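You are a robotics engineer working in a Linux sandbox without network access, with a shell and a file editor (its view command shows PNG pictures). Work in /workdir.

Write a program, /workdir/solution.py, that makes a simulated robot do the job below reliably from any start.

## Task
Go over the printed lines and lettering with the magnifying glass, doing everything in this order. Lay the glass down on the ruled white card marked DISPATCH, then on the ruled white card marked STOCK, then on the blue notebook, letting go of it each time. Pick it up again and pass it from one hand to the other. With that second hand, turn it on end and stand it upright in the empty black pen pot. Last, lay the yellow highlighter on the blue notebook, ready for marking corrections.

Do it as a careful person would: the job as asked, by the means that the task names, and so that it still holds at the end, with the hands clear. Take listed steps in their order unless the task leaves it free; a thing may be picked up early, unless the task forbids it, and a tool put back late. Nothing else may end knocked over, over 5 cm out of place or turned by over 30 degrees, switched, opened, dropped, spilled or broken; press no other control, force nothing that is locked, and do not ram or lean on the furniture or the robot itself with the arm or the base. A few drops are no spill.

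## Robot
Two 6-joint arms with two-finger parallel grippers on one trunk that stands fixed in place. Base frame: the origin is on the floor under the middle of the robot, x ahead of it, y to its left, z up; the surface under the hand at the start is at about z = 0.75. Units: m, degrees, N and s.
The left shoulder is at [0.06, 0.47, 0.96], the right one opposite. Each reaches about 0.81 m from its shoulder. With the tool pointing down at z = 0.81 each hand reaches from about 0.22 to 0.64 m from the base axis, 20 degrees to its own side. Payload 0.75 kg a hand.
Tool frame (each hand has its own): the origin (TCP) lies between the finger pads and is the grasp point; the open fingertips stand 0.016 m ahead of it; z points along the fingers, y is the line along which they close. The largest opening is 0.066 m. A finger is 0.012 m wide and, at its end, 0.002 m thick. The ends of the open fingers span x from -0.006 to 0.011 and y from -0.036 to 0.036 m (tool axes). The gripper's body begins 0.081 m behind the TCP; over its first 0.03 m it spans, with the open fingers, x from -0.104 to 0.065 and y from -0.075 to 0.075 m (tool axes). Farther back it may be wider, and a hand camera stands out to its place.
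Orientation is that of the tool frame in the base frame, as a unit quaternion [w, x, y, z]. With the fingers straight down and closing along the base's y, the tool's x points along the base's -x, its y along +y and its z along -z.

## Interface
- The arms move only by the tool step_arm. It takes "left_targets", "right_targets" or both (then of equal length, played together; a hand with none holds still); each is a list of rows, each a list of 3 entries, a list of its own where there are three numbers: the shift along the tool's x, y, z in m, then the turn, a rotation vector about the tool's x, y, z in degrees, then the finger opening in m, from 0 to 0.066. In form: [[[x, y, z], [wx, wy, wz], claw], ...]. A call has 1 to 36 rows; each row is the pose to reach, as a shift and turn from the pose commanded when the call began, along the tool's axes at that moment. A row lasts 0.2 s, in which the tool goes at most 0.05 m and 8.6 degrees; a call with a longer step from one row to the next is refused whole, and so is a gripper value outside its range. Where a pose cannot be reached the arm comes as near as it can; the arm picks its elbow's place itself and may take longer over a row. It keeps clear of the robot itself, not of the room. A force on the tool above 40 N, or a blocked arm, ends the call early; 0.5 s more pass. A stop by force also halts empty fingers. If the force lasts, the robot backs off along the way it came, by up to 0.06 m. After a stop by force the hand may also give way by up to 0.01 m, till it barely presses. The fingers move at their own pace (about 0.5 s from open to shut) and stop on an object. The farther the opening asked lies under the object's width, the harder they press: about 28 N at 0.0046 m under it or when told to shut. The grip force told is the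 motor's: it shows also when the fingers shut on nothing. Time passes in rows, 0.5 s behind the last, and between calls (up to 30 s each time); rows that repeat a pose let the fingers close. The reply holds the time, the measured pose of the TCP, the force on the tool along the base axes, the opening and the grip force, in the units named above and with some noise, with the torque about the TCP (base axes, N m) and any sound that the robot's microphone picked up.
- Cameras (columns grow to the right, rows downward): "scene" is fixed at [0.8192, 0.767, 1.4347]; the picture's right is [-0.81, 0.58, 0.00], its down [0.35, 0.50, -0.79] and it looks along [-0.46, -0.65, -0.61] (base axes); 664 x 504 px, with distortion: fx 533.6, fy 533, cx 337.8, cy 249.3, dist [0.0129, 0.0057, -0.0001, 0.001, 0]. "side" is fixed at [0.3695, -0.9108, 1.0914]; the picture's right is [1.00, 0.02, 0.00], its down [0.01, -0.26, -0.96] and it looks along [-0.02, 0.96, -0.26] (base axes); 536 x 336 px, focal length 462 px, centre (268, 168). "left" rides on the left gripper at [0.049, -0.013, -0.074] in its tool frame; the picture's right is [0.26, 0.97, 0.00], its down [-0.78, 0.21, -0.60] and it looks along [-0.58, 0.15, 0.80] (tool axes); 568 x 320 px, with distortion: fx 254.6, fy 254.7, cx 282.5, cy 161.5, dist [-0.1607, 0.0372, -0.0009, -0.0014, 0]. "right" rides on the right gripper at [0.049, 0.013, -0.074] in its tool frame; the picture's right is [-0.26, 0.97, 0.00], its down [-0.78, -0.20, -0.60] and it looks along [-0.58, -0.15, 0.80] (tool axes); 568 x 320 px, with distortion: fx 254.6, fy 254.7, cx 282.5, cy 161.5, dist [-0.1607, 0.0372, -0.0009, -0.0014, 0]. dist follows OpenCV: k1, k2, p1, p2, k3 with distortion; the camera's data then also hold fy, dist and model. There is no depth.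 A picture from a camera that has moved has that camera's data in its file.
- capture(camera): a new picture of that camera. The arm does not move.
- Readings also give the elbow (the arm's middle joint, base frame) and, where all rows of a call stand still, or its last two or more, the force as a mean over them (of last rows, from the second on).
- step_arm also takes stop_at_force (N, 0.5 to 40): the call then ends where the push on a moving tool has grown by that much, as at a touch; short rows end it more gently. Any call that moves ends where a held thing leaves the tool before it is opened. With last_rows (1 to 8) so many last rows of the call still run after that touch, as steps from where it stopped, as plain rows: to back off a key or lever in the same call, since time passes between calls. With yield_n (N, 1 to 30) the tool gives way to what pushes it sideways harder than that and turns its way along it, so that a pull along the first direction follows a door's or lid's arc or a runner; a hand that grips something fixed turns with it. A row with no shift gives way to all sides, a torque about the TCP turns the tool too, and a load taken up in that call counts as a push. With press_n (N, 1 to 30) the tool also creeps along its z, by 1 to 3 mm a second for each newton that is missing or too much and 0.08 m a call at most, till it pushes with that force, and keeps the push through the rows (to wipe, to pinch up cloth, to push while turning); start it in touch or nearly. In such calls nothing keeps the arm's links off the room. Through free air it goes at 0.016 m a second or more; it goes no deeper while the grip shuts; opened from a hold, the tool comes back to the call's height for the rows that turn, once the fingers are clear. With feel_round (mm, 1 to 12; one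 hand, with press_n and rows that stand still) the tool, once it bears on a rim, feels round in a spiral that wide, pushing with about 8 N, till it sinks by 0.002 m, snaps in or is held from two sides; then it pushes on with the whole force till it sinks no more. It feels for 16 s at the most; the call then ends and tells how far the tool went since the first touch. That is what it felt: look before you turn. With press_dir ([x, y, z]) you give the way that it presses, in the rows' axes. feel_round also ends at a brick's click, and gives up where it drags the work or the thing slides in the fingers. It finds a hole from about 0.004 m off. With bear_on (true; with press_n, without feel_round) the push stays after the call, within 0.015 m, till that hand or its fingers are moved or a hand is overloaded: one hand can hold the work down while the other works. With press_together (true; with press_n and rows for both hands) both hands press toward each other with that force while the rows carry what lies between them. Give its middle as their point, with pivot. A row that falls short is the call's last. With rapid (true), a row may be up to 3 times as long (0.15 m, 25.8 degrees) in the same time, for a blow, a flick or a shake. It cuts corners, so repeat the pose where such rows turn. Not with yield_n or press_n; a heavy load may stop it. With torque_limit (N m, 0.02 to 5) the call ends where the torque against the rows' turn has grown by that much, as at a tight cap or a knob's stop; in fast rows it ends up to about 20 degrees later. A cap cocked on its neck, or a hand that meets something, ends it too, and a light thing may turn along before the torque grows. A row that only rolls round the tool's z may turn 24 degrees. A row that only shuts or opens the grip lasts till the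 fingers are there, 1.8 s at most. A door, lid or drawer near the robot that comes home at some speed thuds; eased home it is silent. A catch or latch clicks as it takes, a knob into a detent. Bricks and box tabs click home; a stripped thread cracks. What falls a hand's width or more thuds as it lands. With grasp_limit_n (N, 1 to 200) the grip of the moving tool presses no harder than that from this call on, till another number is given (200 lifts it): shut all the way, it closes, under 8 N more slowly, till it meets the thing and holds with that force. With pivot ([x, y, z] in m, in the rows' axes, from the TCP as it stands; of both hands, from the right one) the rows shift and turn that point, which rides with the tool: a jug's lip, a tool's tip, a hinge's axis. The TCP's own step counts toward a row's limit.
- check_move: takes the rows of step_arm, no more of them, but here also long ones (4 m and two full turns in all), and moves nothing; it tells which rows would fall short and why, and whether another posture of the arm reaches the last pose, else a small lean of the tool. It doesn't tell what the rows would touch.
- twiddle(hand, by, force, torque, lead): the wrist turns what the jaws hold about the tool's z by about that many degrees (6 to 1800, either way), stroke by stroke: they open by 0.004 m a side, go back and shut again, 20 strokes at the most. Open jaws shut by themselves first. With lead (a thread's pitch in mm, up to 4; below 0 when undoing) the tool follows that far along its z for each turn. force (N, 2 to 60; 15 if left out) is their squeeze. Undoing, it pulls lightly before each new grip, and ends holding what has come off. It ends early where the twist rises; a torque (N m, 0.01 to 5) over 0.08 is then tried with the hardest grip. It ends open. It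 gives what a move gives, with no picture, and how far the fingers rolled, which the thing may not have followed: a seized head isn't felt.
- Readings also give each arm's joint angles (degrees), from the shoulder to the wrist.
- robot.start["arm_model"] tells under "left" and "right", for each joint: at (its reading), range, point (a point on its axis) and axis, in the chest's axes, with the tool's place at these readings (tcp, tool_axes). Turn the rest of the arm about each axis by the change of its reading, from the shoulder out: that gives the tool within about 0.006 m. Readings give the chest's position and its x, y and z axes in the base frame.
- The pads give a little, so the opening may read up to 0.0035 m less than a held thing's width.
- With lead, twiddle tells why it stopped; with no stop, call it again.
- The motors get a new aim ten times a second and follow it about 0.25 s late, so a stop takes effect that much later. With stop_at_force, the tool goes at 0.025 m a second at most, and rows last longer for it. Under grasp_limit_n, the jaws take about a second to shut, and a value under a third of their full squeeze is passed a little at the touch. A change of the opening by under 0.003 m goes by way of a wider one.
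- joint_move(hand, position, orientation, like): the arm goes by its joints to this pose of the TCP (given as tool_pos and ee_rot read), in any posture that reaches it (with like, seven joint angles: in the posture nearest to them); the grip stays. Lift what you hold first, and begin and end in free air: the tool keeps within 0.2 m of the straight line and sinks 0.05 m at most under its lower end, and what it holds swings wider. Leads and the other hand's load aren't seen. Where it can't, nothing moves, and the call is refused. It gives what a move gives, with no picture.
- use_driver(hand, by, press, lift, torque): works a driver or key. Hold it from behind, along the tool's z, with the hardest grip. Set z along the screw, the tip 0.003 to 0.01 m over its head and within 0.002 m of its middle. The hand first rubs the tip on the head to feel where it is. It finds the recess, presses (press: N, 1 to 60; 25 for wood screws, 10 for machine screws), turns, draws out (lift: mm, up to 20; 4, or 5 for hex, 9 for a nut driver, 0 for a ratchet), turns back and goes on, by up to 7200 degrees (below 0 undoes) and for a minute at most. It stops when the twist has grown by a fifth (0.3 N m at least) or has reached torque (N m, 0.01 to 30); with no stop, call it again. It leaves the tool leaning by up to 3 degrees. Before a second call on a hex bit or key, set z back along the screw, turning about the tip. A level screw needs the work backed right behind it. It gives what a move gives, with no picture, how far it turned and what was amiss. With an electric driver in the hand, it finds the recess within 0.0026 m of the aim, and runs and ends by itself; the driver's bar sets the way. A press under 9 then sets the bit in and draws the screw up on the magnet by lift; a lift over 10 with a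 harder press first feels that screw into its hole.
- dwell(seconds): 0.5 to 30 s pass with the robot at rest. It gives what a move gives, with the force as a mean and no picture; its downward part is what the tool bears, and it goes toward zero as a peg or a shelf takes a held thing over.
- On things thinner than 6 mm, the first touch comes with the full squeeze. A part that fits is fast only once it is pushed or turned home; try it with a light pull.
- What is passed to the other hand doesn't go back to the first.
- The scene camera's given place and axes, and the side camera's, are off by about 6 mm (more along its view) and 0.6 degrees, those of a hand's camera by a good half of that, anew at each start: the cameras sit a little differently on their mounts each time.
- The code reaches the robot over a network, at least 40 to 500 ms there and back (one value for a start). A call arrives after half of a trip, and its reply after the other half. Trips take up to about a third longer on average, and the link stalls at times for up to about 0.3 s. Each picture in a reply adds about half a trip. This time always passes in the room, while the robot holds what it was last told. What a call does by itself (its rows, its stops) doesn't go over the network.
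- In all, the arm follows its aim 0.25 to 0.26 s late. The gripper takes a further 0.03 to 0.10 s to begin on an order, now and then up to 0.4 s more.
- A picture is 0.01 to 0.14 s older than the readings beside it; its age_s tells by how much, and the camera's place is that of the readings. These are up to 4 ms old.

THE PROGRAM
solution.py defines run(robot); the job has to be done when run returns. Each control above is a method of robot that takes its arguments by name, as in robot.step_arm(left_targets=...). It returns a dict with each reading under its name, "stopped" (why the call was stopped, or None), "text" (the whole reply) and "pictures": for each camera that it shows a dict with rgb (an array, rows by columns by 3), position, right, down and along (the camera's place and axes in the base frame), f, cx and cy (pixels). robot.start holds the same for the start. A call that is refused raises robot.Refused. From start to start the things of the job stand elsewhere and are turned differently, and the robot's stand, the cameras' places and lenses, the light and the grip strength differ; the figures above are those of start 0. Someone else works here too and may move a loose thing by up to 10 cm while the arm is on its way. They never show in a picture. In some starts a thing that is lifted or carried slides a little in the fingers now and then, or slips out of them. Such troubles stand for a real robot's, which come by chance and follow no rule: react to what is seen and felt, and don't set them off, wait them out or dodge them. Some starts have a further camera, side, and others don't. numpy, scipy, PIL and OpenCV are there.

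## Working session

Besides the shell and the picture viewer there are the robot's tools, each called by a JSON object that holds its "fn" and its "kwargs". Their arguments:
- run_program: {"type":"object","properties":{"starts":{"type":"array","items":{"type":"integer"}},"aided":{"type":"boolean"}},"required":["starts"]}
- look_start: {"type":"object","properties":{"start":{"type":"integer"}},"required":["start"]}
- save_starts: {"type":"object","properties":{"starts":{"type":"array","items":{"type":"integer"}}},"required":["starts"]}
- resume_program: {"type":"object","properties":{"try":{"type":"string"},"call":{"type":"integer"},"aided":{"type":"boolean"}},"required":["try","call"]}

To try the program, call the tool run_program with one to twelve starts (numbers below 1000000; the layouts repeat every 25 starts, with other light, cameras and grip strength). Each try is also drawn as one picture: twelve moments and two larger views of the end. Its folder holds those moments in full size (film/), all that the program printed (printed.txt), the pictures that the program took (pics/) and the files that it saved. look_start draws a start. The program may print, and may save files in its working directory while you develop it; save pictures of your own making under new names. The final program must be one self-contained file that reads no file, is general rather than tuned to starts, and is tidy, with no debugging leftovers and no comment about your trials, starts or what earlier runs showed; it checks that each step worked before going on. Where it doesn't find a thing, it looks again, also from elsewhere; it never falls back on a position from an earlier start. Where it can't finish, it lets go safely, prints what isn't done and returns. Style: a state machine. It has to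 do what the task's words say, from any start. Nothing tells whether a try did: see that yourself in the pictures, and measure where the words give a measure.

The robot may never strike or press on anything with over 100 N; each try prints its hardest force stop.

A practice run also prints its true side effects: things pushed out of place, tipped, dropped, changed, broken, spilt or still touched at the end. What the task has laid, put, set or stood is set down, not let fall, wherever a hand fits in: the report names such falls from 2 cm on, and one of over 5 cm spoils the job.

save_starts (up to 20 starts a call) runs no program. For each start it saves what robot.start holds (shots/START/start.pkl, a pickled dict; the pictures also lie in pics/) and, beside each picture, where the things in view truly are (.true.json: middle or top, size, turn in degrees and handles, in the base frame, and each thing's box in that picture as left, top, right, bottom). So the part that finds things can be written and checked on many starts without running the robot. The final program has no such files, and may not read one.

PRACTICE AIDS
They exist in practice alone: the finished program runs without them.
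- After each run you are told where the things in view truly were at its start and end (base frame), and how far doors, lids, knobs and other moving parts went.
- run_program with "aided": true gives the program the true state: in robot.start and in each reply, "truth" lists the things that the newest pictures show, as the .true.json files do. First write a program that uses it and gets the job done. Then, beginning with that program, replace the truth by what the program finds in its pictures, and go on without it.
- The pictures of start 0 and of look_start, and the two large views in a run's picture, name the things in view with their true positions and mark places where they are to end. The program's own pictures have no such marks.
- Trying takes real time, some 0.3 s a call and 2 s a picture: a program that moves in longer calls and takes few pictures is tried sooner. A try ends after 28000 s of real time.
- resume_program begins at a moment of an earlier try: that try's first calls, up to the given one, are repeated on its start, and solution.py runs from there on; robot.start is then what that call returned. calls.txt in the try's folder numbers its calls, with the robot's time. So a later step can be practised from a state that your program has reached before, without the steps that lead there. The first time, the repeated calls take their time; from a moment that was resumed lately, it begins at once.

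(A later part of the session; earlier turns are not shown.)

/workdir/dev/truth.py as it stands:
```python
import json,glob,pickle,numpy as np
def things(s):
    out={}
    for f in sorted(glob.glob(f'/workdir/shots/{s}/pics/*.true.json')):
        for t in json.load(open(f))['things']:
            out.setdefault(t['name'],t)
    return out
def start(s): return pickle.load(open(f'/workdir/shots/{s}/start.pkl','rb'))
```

View /workdir/view/sc0.png

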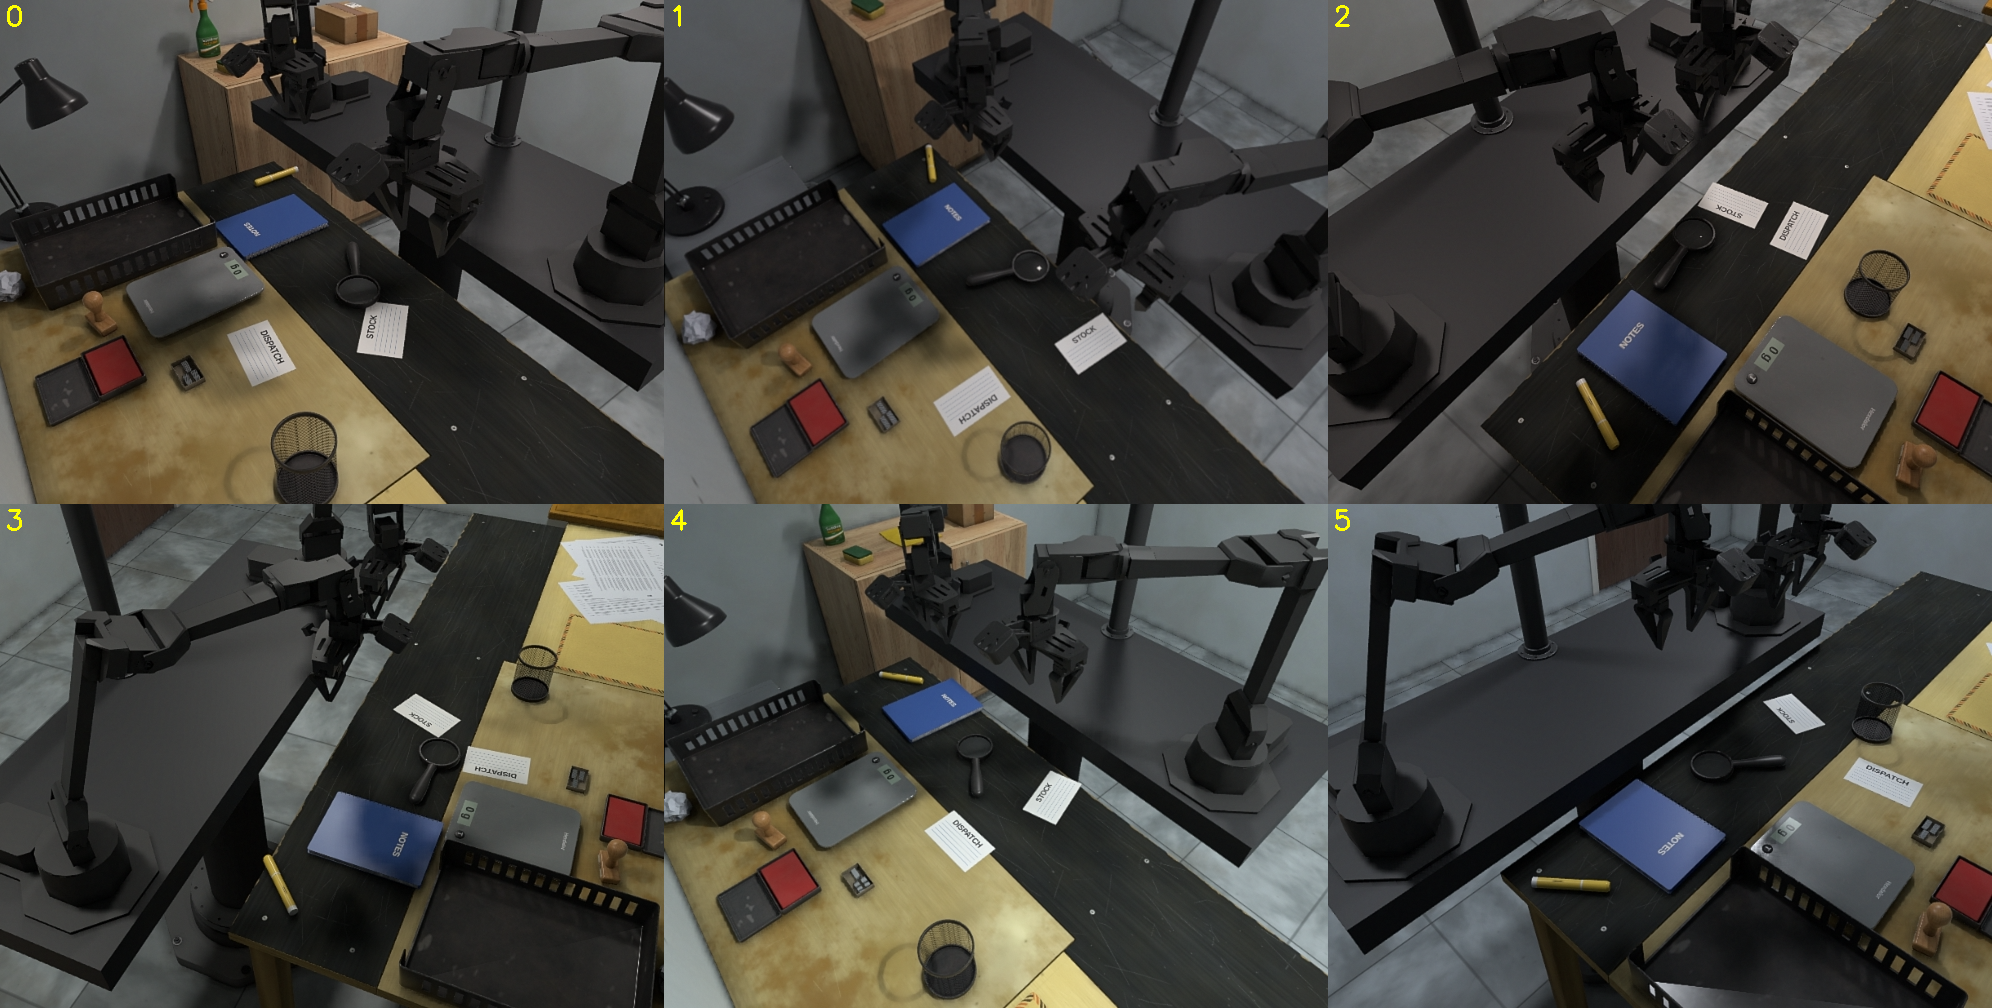

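View /workdir/view/sc6.png

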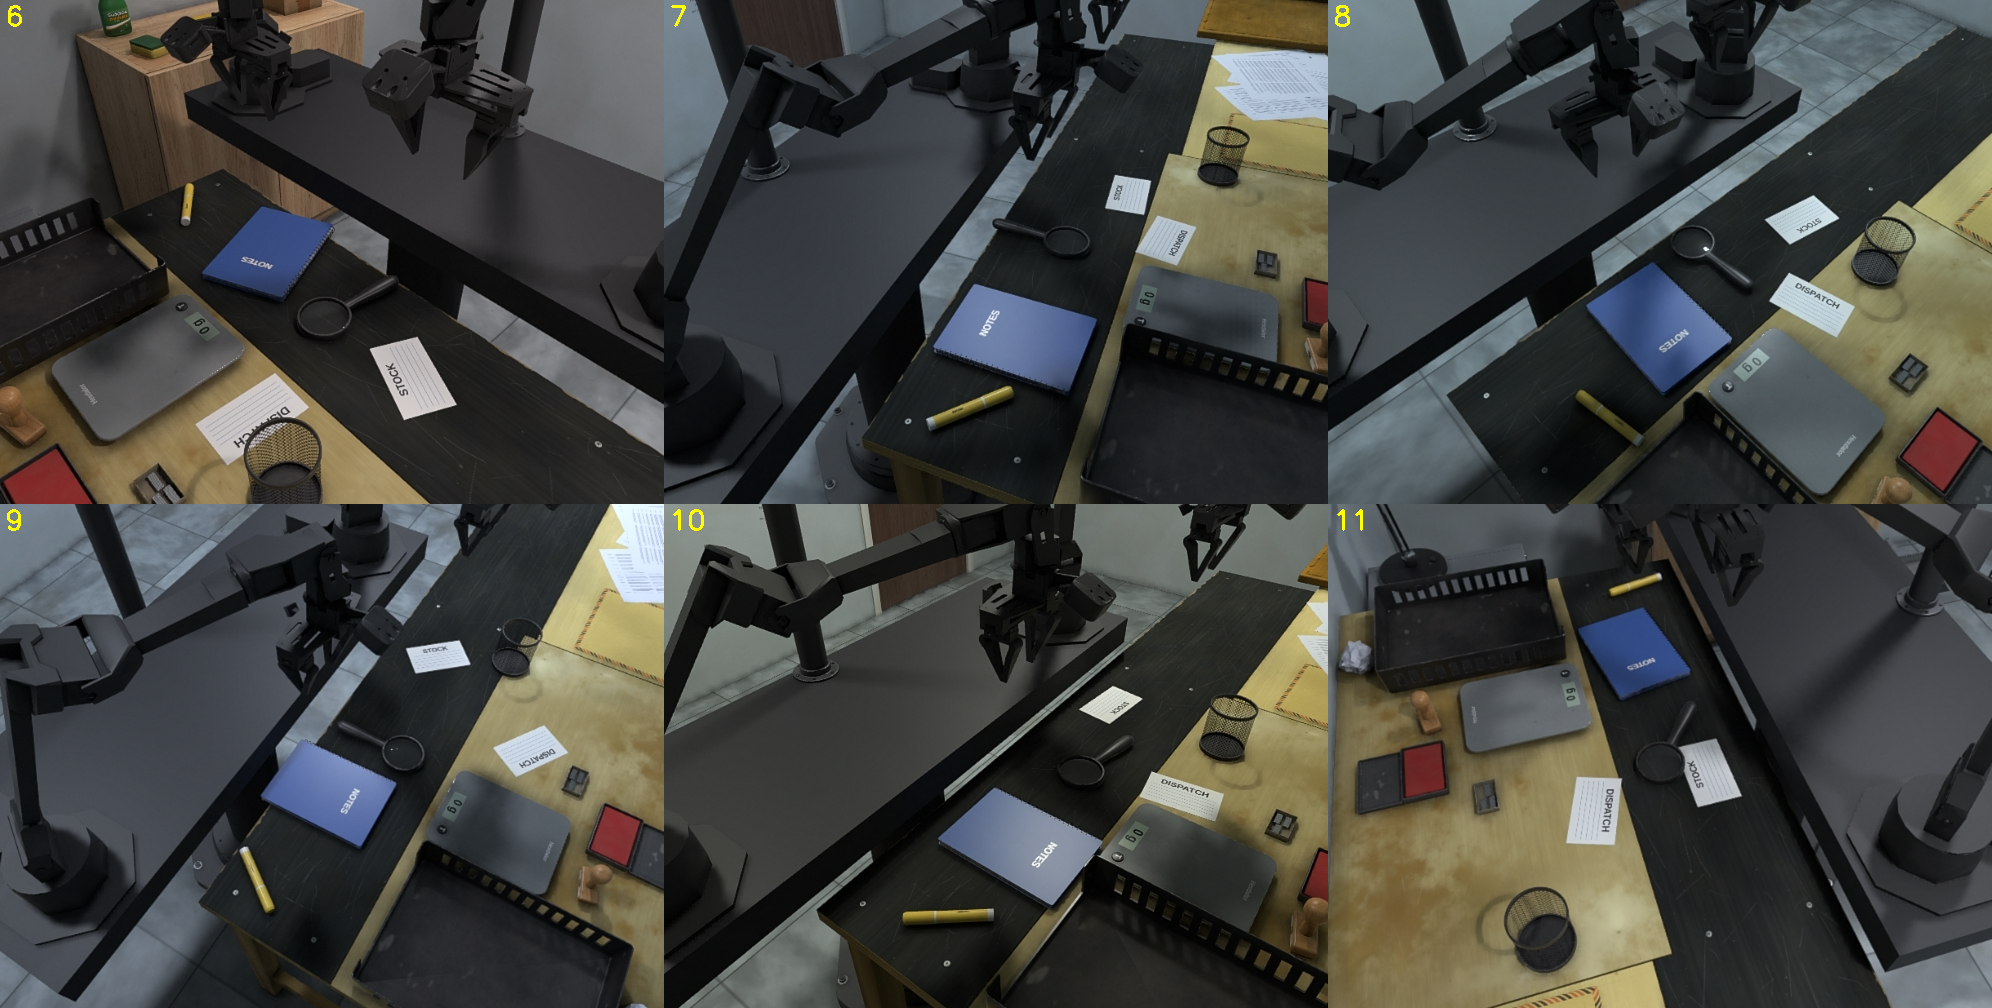

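View /workdir/view/sc12.png

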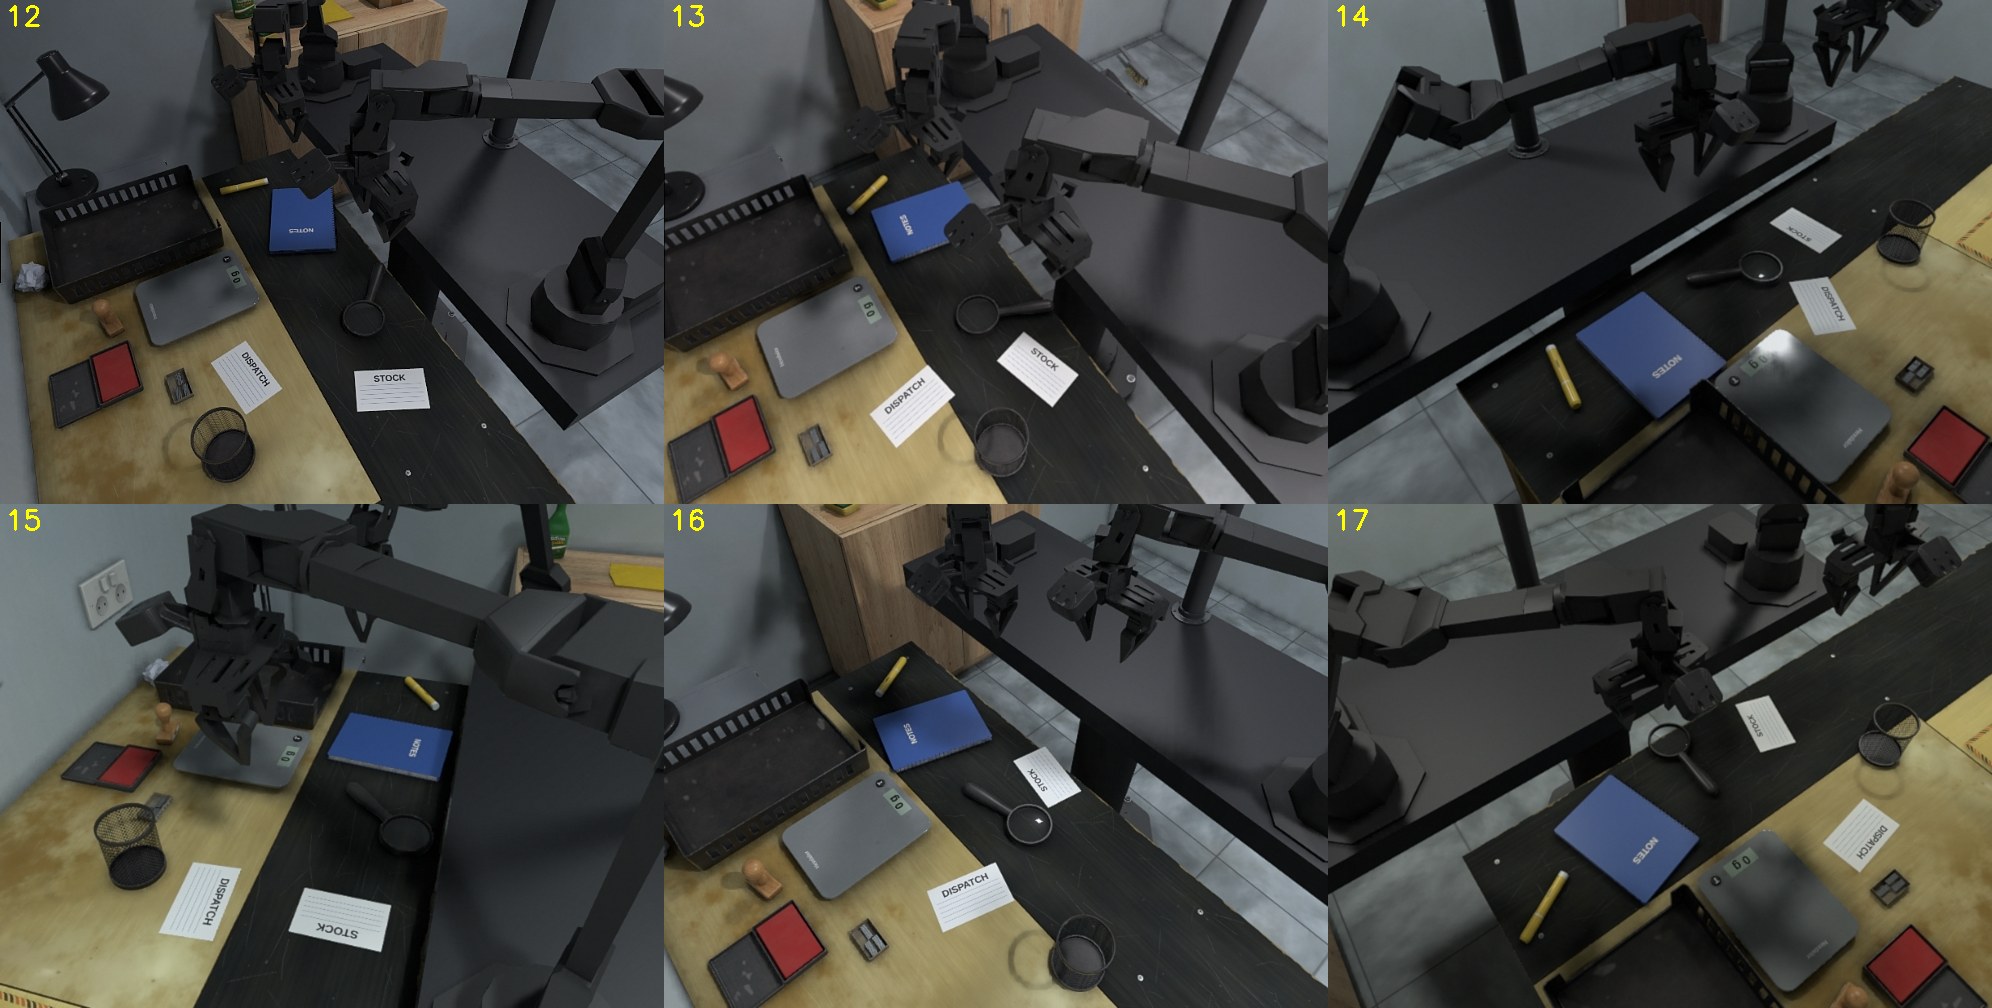

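View /workdir/view/sc24.png

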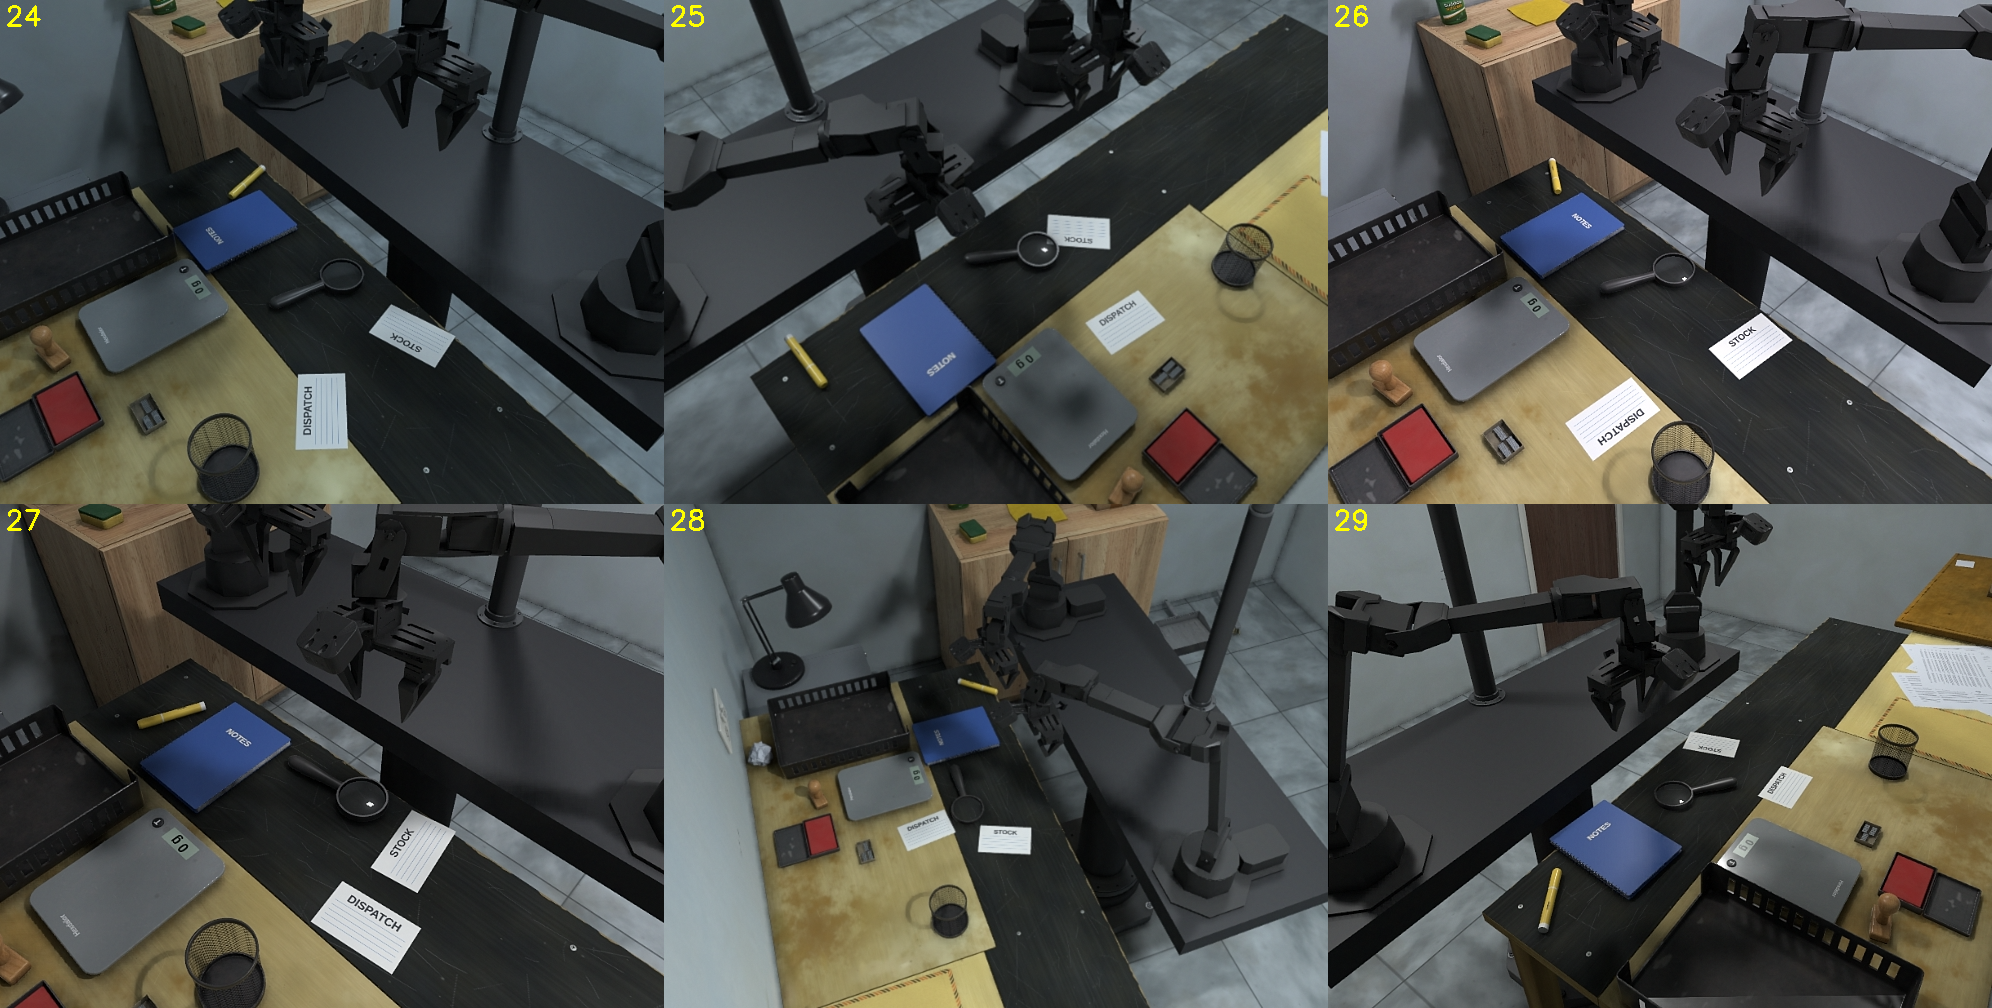

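```bash
cd /workdir; python3 - <<'E'
import cv2,numpy as np
ims=[]
for s in range(0,6):
    for c in ['left','right']:
        im=cv2.imread(f'shots/{s}/pics/000_{c}.png'); 
        im=cv2.resize(im,(568,320)); cv2.putText(im,str(s)+c,(5,25),0,0.9,(0,255,255),2); ims.append(im)
cv2.imwrite(f'view/h.png',np.vstack([np.hstack(ims[i:i+3]) for i in range(0,12,3)]))
import sys; sys.path.insert(0,'dev')
from truth import *
for s in range(0,40,3):
    d=start(s)
    print(s,[(c,p['rgb'].shape[:2],p['f'],p.get('dist'),) for c,p in d['pictures'].items() if c in('scene','left')], d['pictures']['side']['position'])
E
```

```text
0 [('scene', (504, 664), 533.6, array([ 0.0129,  0.0057, -0.0001,  0.001 ,  0.    ])), ('left', (320, 568), 254.6, array([-0.1607,  0.0372, -0.0009, -0.0014,  0.    ]))] [ 0.3695 -0.9108  1.0914]
3 [('scene', (504, 664), 680.7, array([ 0.0129,  0.0057, -0.0001,  0.001 ,  0.    ])), ('left', (320, 568), 254.6, array([-0.1607,  0.0372, -0.0009, -0.0014,  0.    ]))] [0.2673 0.8599 1.2634]
6 [('scene', (504, 664), 582.6, array([ 0.0129,  0.0057, -0.0001,  0.001 ,  0.    ])), ('left', (320, 568), 254.6, array([-0.1607,  0.0372, -0.0009, -0.0014,  0.    ]))] [ 0.1885 -0.8568  1.0995]
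9 [('scene', (504, 664), 550.2, array([ 0.0129,  0.0057, -0.0001,  0.001 ,  0.    ])), ('left', (320, 568), 254.6, array([-0.1607,  0.0372, -0.0009, -0.0014,  0.    ]))] [0.6663 0.9114 1.1914]
12 [('scene', (504, 664), 472.4, array([ 0.0129,  0.0057, -0.0001,  0.001 ,  0.    ])), ('left', (320, 568), 254.6, array([-0.1607,  0.0372, -0.0009, -0.0014,  0.    ]))] [0.3538 0.9597 1.0894]
15 [('scene', (504, 664), 575.0, array([ 0.0129,  0.0057, -0.0001,  0.001 ,  0.    ])), ('left', (320, 568), 254.6, array([-0.1607,  0.0372, -0.0009, -0.0014,  0.    ]))] [ 0.5105 -0.8753  1.1928]
18 [('scene', (504, 664), 638.4, array([ 0.0129,  0.0057, -0.0001,  0.001 ,  0.    ])), ('left', (320, 568), 254.6, array([-0.1607,  0.0372, -0.0009, -0.0014,  0.    ]))] [ 0.6086 -0.8438  1.2264]
21 [('scene', (504, 664), 594.6, array([ 0.0129,  0.0057, -0.0001,  0.001 ,  0.    ])), ('left', (320, 568), 254.6, array([-0.1607,  0.0372, -0.0009, -0.0014,  0.    ]))] [0.8144 0.6563 1.1906]
24 [('scene', (504, 664), 553.3, array([ 0.0129,  0.0057, -0.0001,  0.001 ,  0.    ])), ('left', (320, 568), 254.6, array([-0.1607,  0.0372, -0.0009, -0.0014,  0.    ]))] [ 0.423  -0.9008  1.0889]
27 [('scene', (504, 664), 584.9, array([ 0.0129,  0.0057, -0.0001,  0.001 ,  0.    ])), ('left', (320, 568), 254.6, array([-0.1607,  0.0372, -0.0009, -0.0014,  0.    ]))] [ 0.6737 -0.749   1.1734]
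30 [('scene', (504, 664), 552.4, array([ 0.0129,  0.0057, -0.0001,  0.001 ,  0.    ])), ('left', (320, 568), 254.6, array([-0.1607,  0.0372, -0.0009, -0.0014,  0.    ]))] [ 0.4664 -0.8641  1.2344]
33 [('scene', (504, 664), 505.7, array([ 0.0129,  0.0057, -0.0001,  0.001 ,  0.    ])), ('left', (320, 568), 254.6, array([-0.1607,  0.0372, -0.0009, -0.0014,  0.    ]))] [0.3749 1.2497 1.1643]
36 [('scene', (504, 664), 546.9, array([ 0.0129,  0.0057, -0.0001,  0.001 ,  0.    ])), ('left', (320, 568), 254.6, array([-0.1607,  0.0372, -0.0009, -0.0014,  0.    ]))] [ 0.6119 -0.8163  1.2903]
39 [('scene', (504, 664), 503.3, array([ 0.0129,  0.0057, -0.0001,  0.001 ,  0.    ])), ('left', (320, 568), 254.6, array([-0.1607,  0.0372, -0.0009, -0.0014,  0.    ]))] [0.1735 0.9444 1.1385]
```

View /workdir/view/h.png

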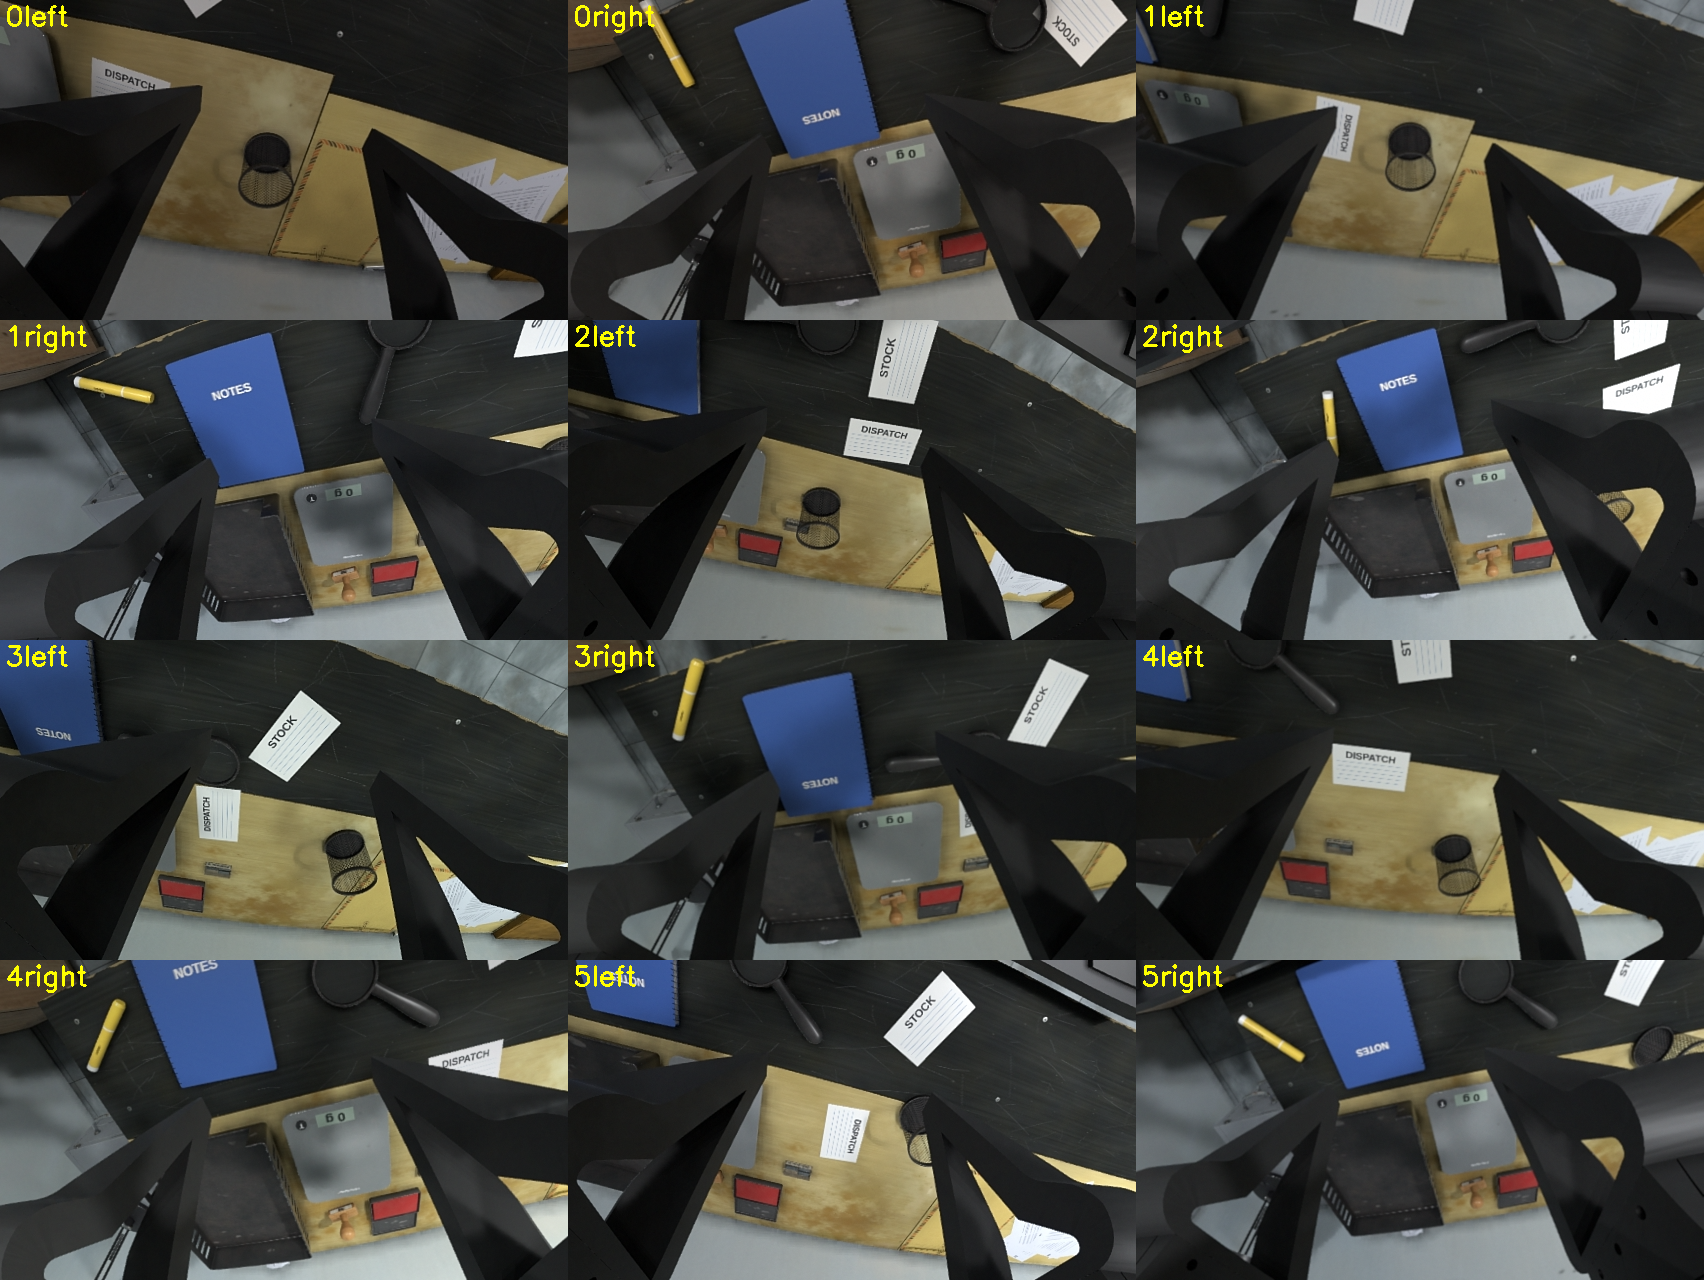

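```bash
cd /workdir; cat > dev/geo.py <<'E'
import numpy as np, cv2
from scipy.spatial.transform import Rotation as Rot
class Cam:
    def __init__(s,p):
        s.rgb=p.get('rgb'); s.pos=np.array(p['position'],float)
        R=np.array([p['right'],p['down'],p['along']],float).T
        u,_,vt=np.linalg.svd(R); s.R=u@vt
        s.K=np.array([[p['f'],0,p['cx']],[0,p.get('fy',p['f']),p['cy']],[0,0,1.]])
        s.dist=np.array(p.get('dist',np.zeros(5)),float)
    def proj(s,P):
        q=(np.asarray(P,float)-s.pos)@s.R
        x=q[...,0]/q[...,2]; y=q[...,1]/q[...,2]; r2=x*x+y*y
        k1,k2,p1,p2,k3=s.dist
        g=1+r2*(k1+r2*(k2+r2*k3))
        xd=x*g+2*p1*x*y+p2*(r2+2*x*x); yd=y*g+p1*(r2+2*y*y)+2*p2*x*y
        return np.stack([s.K[0,0]*xd+s.K[0,2],s.K[1,1]*yd+s.K[1,2]],-1)
    def ray(s,uv):
        uv=np.asarray(uv,float).reshape(-1,1,2)
        n=cv2.undistortPointsIter(uv,s.K,s.dist,None,None,(3,30,1e-9)).reshape(-1,2)
        return np.c_[n,np.ones(len(n))]@s.R.T
    def plane(s,uv,z):
        d=s.ray(uv); return s.pos+d*((z-s.pos[2])/d[:,2])[:,None]
def rect(t,z=None):
    a=np.radians(t['yaw']); u=np.array([np.cos(a),np.sin(a),0]); v=np.array([-np.sin(a),np.cos(a),0])
    c=np.array(t['centre'],float); c[2]=t['foot_top_z'][1] if z is None else z
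    return np.array([c+i*u*t['size'][0]/2+j*v*t['size'][1]/2 for i,j in((1,1),(-1,1),(-1,-1),(1,-1))])
E
python3 - <<'E'
import sys; sys.path.insert(0,'dev')
from truth import *; from geo import *
ims=[]
for s in range(0,6):
    d=start(s); T=things(s)
    for c in ['left','right']:
        cam=Cam(d['pictures'][c]); im=cam.rgb[...,::-1].copy()
        im=(255*(im/255.)**0.6).astype(np.uint8)
        for n in ['dispatch card','index card','notebook','highlighter','magnifying glass']:
            P=rect(T[n]); P=np.concatenate([np.linspace(P[i],P[(i+1)%4],8) for i in range(4)])
            cv2.polylines(im,[cam.proj(P).round().astype(np.int32)],True,(0,0,255),1)
        ims.append(im)
cv2.imwrite(f'view/h.png',np.vstack([np.hstack(ims[i:i+3]) for i in range(0,12,3)]))
E
```

```text
(no output)
```

View /workdir/view/h.png

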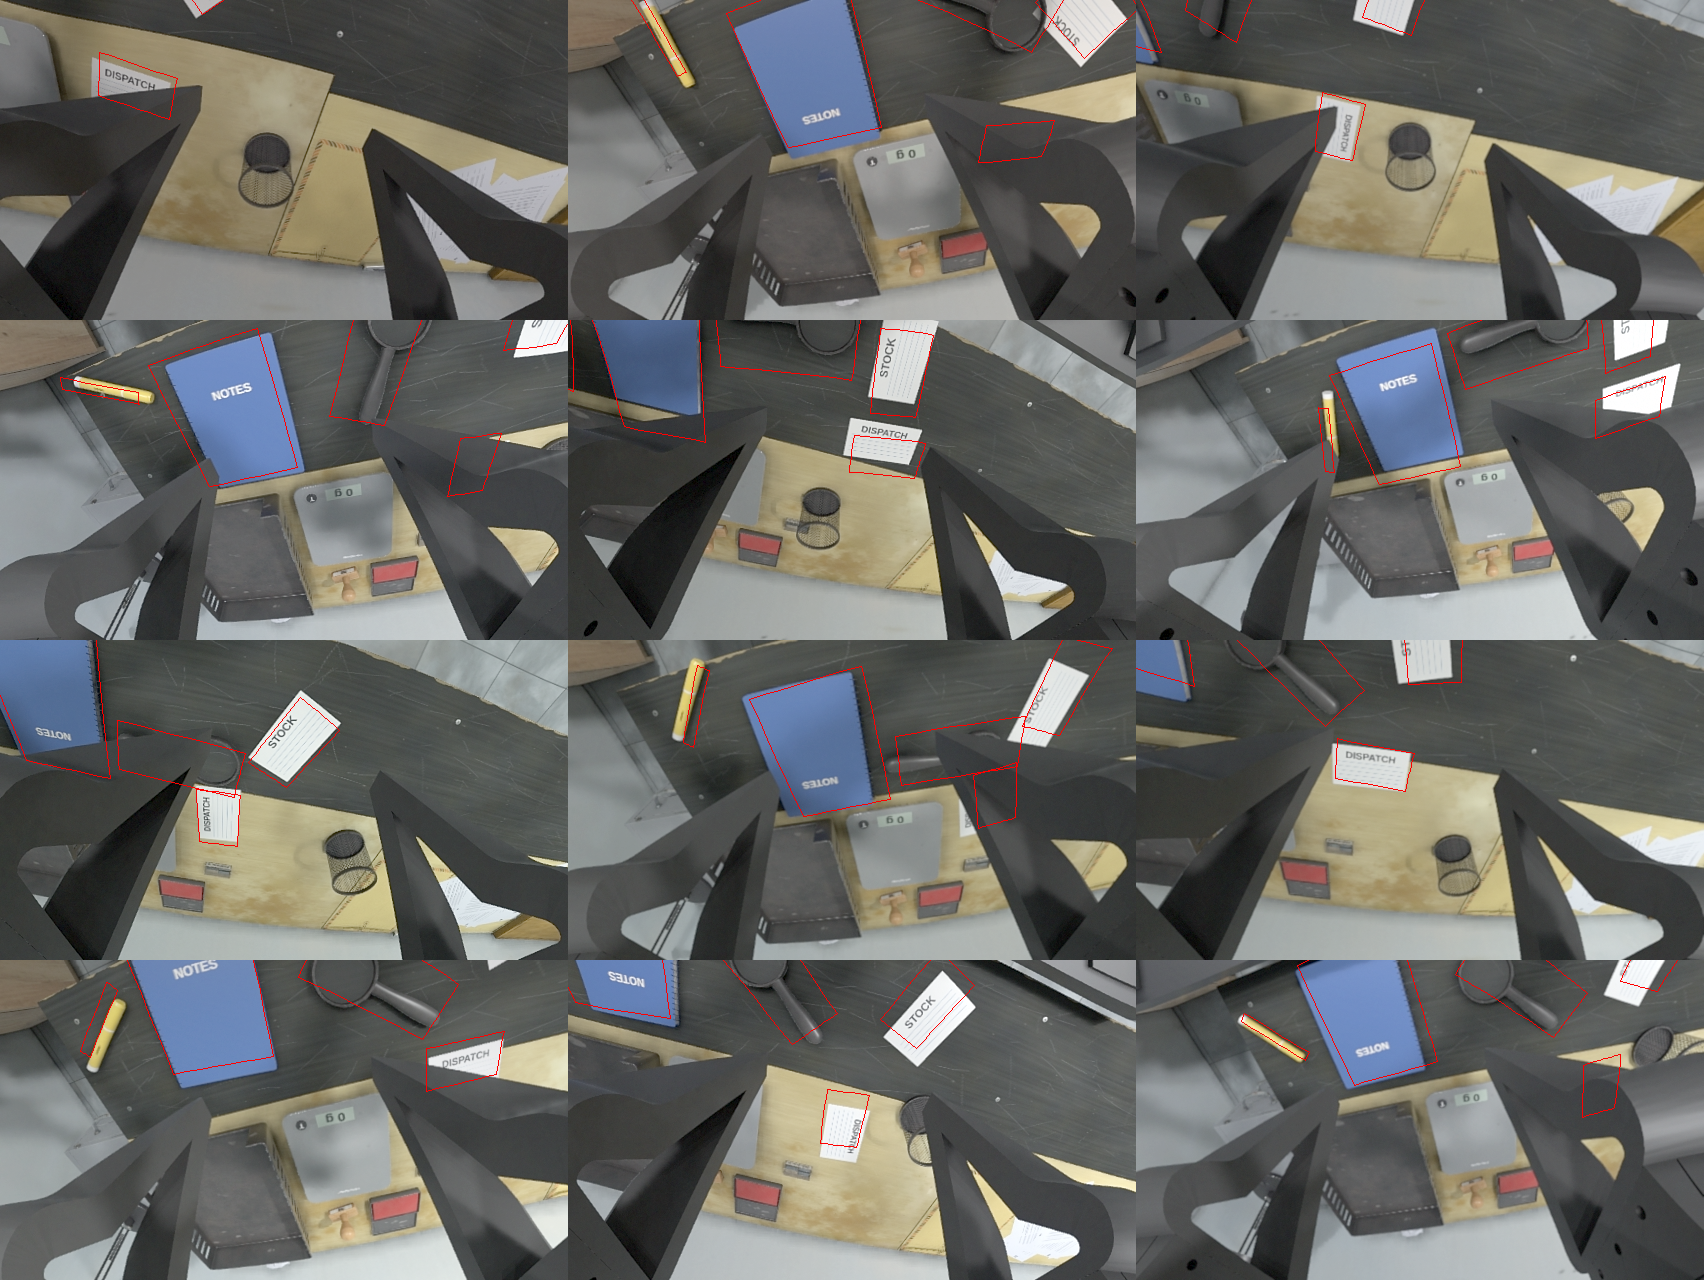

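```bash
cd /workdir; cat > solution.py <<'E'
import numpy as np, os, time
from scipy.spatial.transform import Rotation as Rot
def show(tag,r):
    print('---',tag,list(r.keys()) if tag in('a','cap','chk','jm') else '', list(r.get('pictures',{})))
    print(r['text'])
def run(robot):
    print(os.getcwd(), os.path.exists('/workdir/dev/geo.py'), [m for m in dir(robot) if not m.startswith('_')])
    r=robot.step_arm(left_targets=[[[0,0,0.02*i],[0,0,0],0.066] for i in range(1,6)]); show('a',r)
    r=robot.capture(camera='left'); show('cap',r)
    r=robot.check_move(left_targets=[[[0,0,0.1],[0,0,0],0.066],[[-0.5,0,0.1],[0,0,0],0.066]]); show('chk',r)
    r=robot.joint_move(hand='left',position=[0.4,0.45,0.85],orientation=[0,0,1,0]); show('jm',r)
    r=robot.dwell(seconds=1); show('dw',r)
    r=robot.step_arm(left_targets=[[[0,0,0.005*i],[0,0,0],0.04] for i in range(1,22)],stop_at_force=6); show('b',r); print(r['stopped'])
    r=robot.step_arm(left_targets=[[[0,0,0],[0,0,0],0.04] for i in range(3)]); show('c',r)
    r=robot.step_arm(left_targets=[[[0,0,-0.03],[0,0,0],0.04] for i in range(3)]); show('c',r)
E
```

```text
(no output)
```

{"fn": "run_program", "kwargs": {"starts": [0]}}

```text
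start 0: the program ran to its end; ended at 11 s after 8 calls; force stops 0; side effects: none; picture: runs/003_start0/film.png
truly, at the start (base frame, m): magnifying glass middle [0.34, 0.123, 0.759], turned 58.0 degrees; dispatch card middle [0.587, 0.184, 0.75], turned 82.0 degrees; index card middle [0.385, 0.265, 0.75], turned -136.0 degrees; notebook middle [0.39, -0.12, 0.756], turned -90.0 degrees; pen pot middle [0.647, 0.425, 0.799], turned 120.0 degrees; highlighter middle [0.273, -0.301, 0.758], turned 1.0 degrees; letter scale tare button middle [0.529, -0.07, 0.769], slid to -0.0 (shut 0.0, open 0.002); letter scale middle [0.615, -0.015, 0.759], turned -90.0 degrees; strip of staples middle [0.697, 0.173, 0.753], turned -90.0 degrees
truly, at the end (base frame, m): magnifying glass middle [0.34, 0.123, 0.759], turned 58.0 degrees; dispatch card middle [0.587, 0.184, 0.75], turned 82.0 degrees; index card middle [0.385, 0.265, 0.75], turned -136.0 degrees; notebook middle [0.39, -0.12, 0.756], turned -90.0 degrees; pen pot middle [0.647, 0.425, 0.799], turned 120.0 degrees; highlighter middle [0.273, -0.301, 0.758], turned 1.0 degrees; letter scale tare button middle [0.529, -0.07, 0.769], slid to -0.0 (shut 0.0, open 0.002); letter scale middle [0.615, -0.015, 0.759], turned -90.0 degrees; strip of staples middle [0.697, 0.173, 0.753], turned -90.0 degrees; air mail envelope middle [0.781, 0.623, 0.752]; strip of staples middle [0.711, 0.173, 0.753], turned -90.0 degrees; open staple box middle [0.705, 0.16, 0.755], turned -90.0 degrees; strip of staples middle [0.702, 0.146, 0.753], turned -90.0 degrees
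truly, parts that move: letter scale tare button slides from 0 (shut) to 2 (open) mm: -0 at the start, -0 to -0 on the way, -0 at the end
 0.0, 1.0, -0.006]
right_contact_force: [-1.2, -2.6, -1.6]
right_torque: [0.05, 0.0, 0.0]
right_grip_width: 0.0661
right_gripper_force: 0.0
right_joint angles: [55.4, 35.1, 0.0, 43.1, -0.1, 102.6, 55.3]
right_elbow: [0.184, -0.2874, 1.1721]
left joints allow a turn about the tool's z of: [170.0, -170.0]
chest position: [-0.0003, -0.0, 0.96]
chest axes: [[1.0, 0.0, 0.0003], [0.0, 1.0, 0.0001], [-0.0003, -0.0001, 1.0]]
stopped in row 19 (left hand): the force on the tool changed by as much as was asked; the commanded pose now lies on the row's line, as far along as the tool got
stopped in row 19 (left hand): the force on the tool changed by as much as was asked; the commanded pose now lies on the row's line, as far along as the tool got
--- c  []
time: 10.2
left_tool_pos: [0.4014, 0.45, 0.7662]
left_ee_rot: [0.001, 0.005, 1.0, -0.001]
left_contact_force: [0.3, -0.1, 4.7]
left_mean force: [0.48, 0.41, 4.22]
left_torque: [-0.1, -0.06, -0.18]
left_grip_width: 0.0398
left_gripper_force: 0.0
left_joint angles: [3.3, 22.9, 0.0, 122.6, 0.3, 34.5, 2.5]
left_elbow: [0.2288, 0.4627, 1.213]
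right_tool_pos: [0.3513, -0.0489, 1.0331]
right_ee_rot: [-0.003, 0.0, 1.0, -0.006]
right_contact_force: [-1.9, -2.8, -1.3]
right_mean force: [-1.75, -2.41, -1.59]
right_torque: [0.08, -0.03, -0.03]
right_grip_width: 0.0661
right_gripper_force: 0.1
right_joint angles: [55.4, 35.1, 0.0, 43.1, -0.1, 102.6, 55.3]
right_elbow: [0.184, -0.2874, 1.1721]
left joints allow a turn about the tool's z of: [170.0, -170.0]
chest position: [-0.0002, -0.0, 0.96]
chest axes: [[1.0, 0.0, 0.0002], [0.0, 1.0, 0.0001], [-0.0002, -0.0001, 1.0]]
--- c  []
time: 11.4
left_tool_pos: [0.3956, 0.4505, 0.786]
left_ee_rot: [-0.012, 0.003, 1.0, -0.001]
left_contact_force: [-1.8, -0.6, -11.3]
left_mean force: [-2.03, -0.69, -10.89]
left_torque: [0.01, -0.43, -0.07]
left_grip_width: 0.0402
left_gripper_force: 0.0
left_joint angles: [3.2, 19.6, 0.0, 122.5, 0.3, 39.3, 2.5]
left_elbow: [0.2191, 0.4598, 1.2216]
right_tool_pos: [0.3513, -0.0489, 1.0331]
right_ee_rot: [-0.003, 0.0, 1.0, -0.006]
right_contact_force: [-1.6, -2.0, -1.3]
right_mean force: [-1.84, -2.73, -1.21]
right_torque: [0.11, -0.07, 0.01]
right_grip_width: 0.0661
right_gripper_force: 0.0
right_joint angles: [55.4, 35.1, 0.0, 43.1, -0.1, 102.6, 55.3]
right_elbow: [0.184, -0.2874, 1.1721]
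left joints allow a turn about the tool's z of: [170.0, -170.0]
chest position: [-0.0001, 0.0001, 0.96]
chest axes: [[1.0, 0.0, 0.0], [0.0, 1.0, 0.0], [0.0, 0.0, 1.0]]
```

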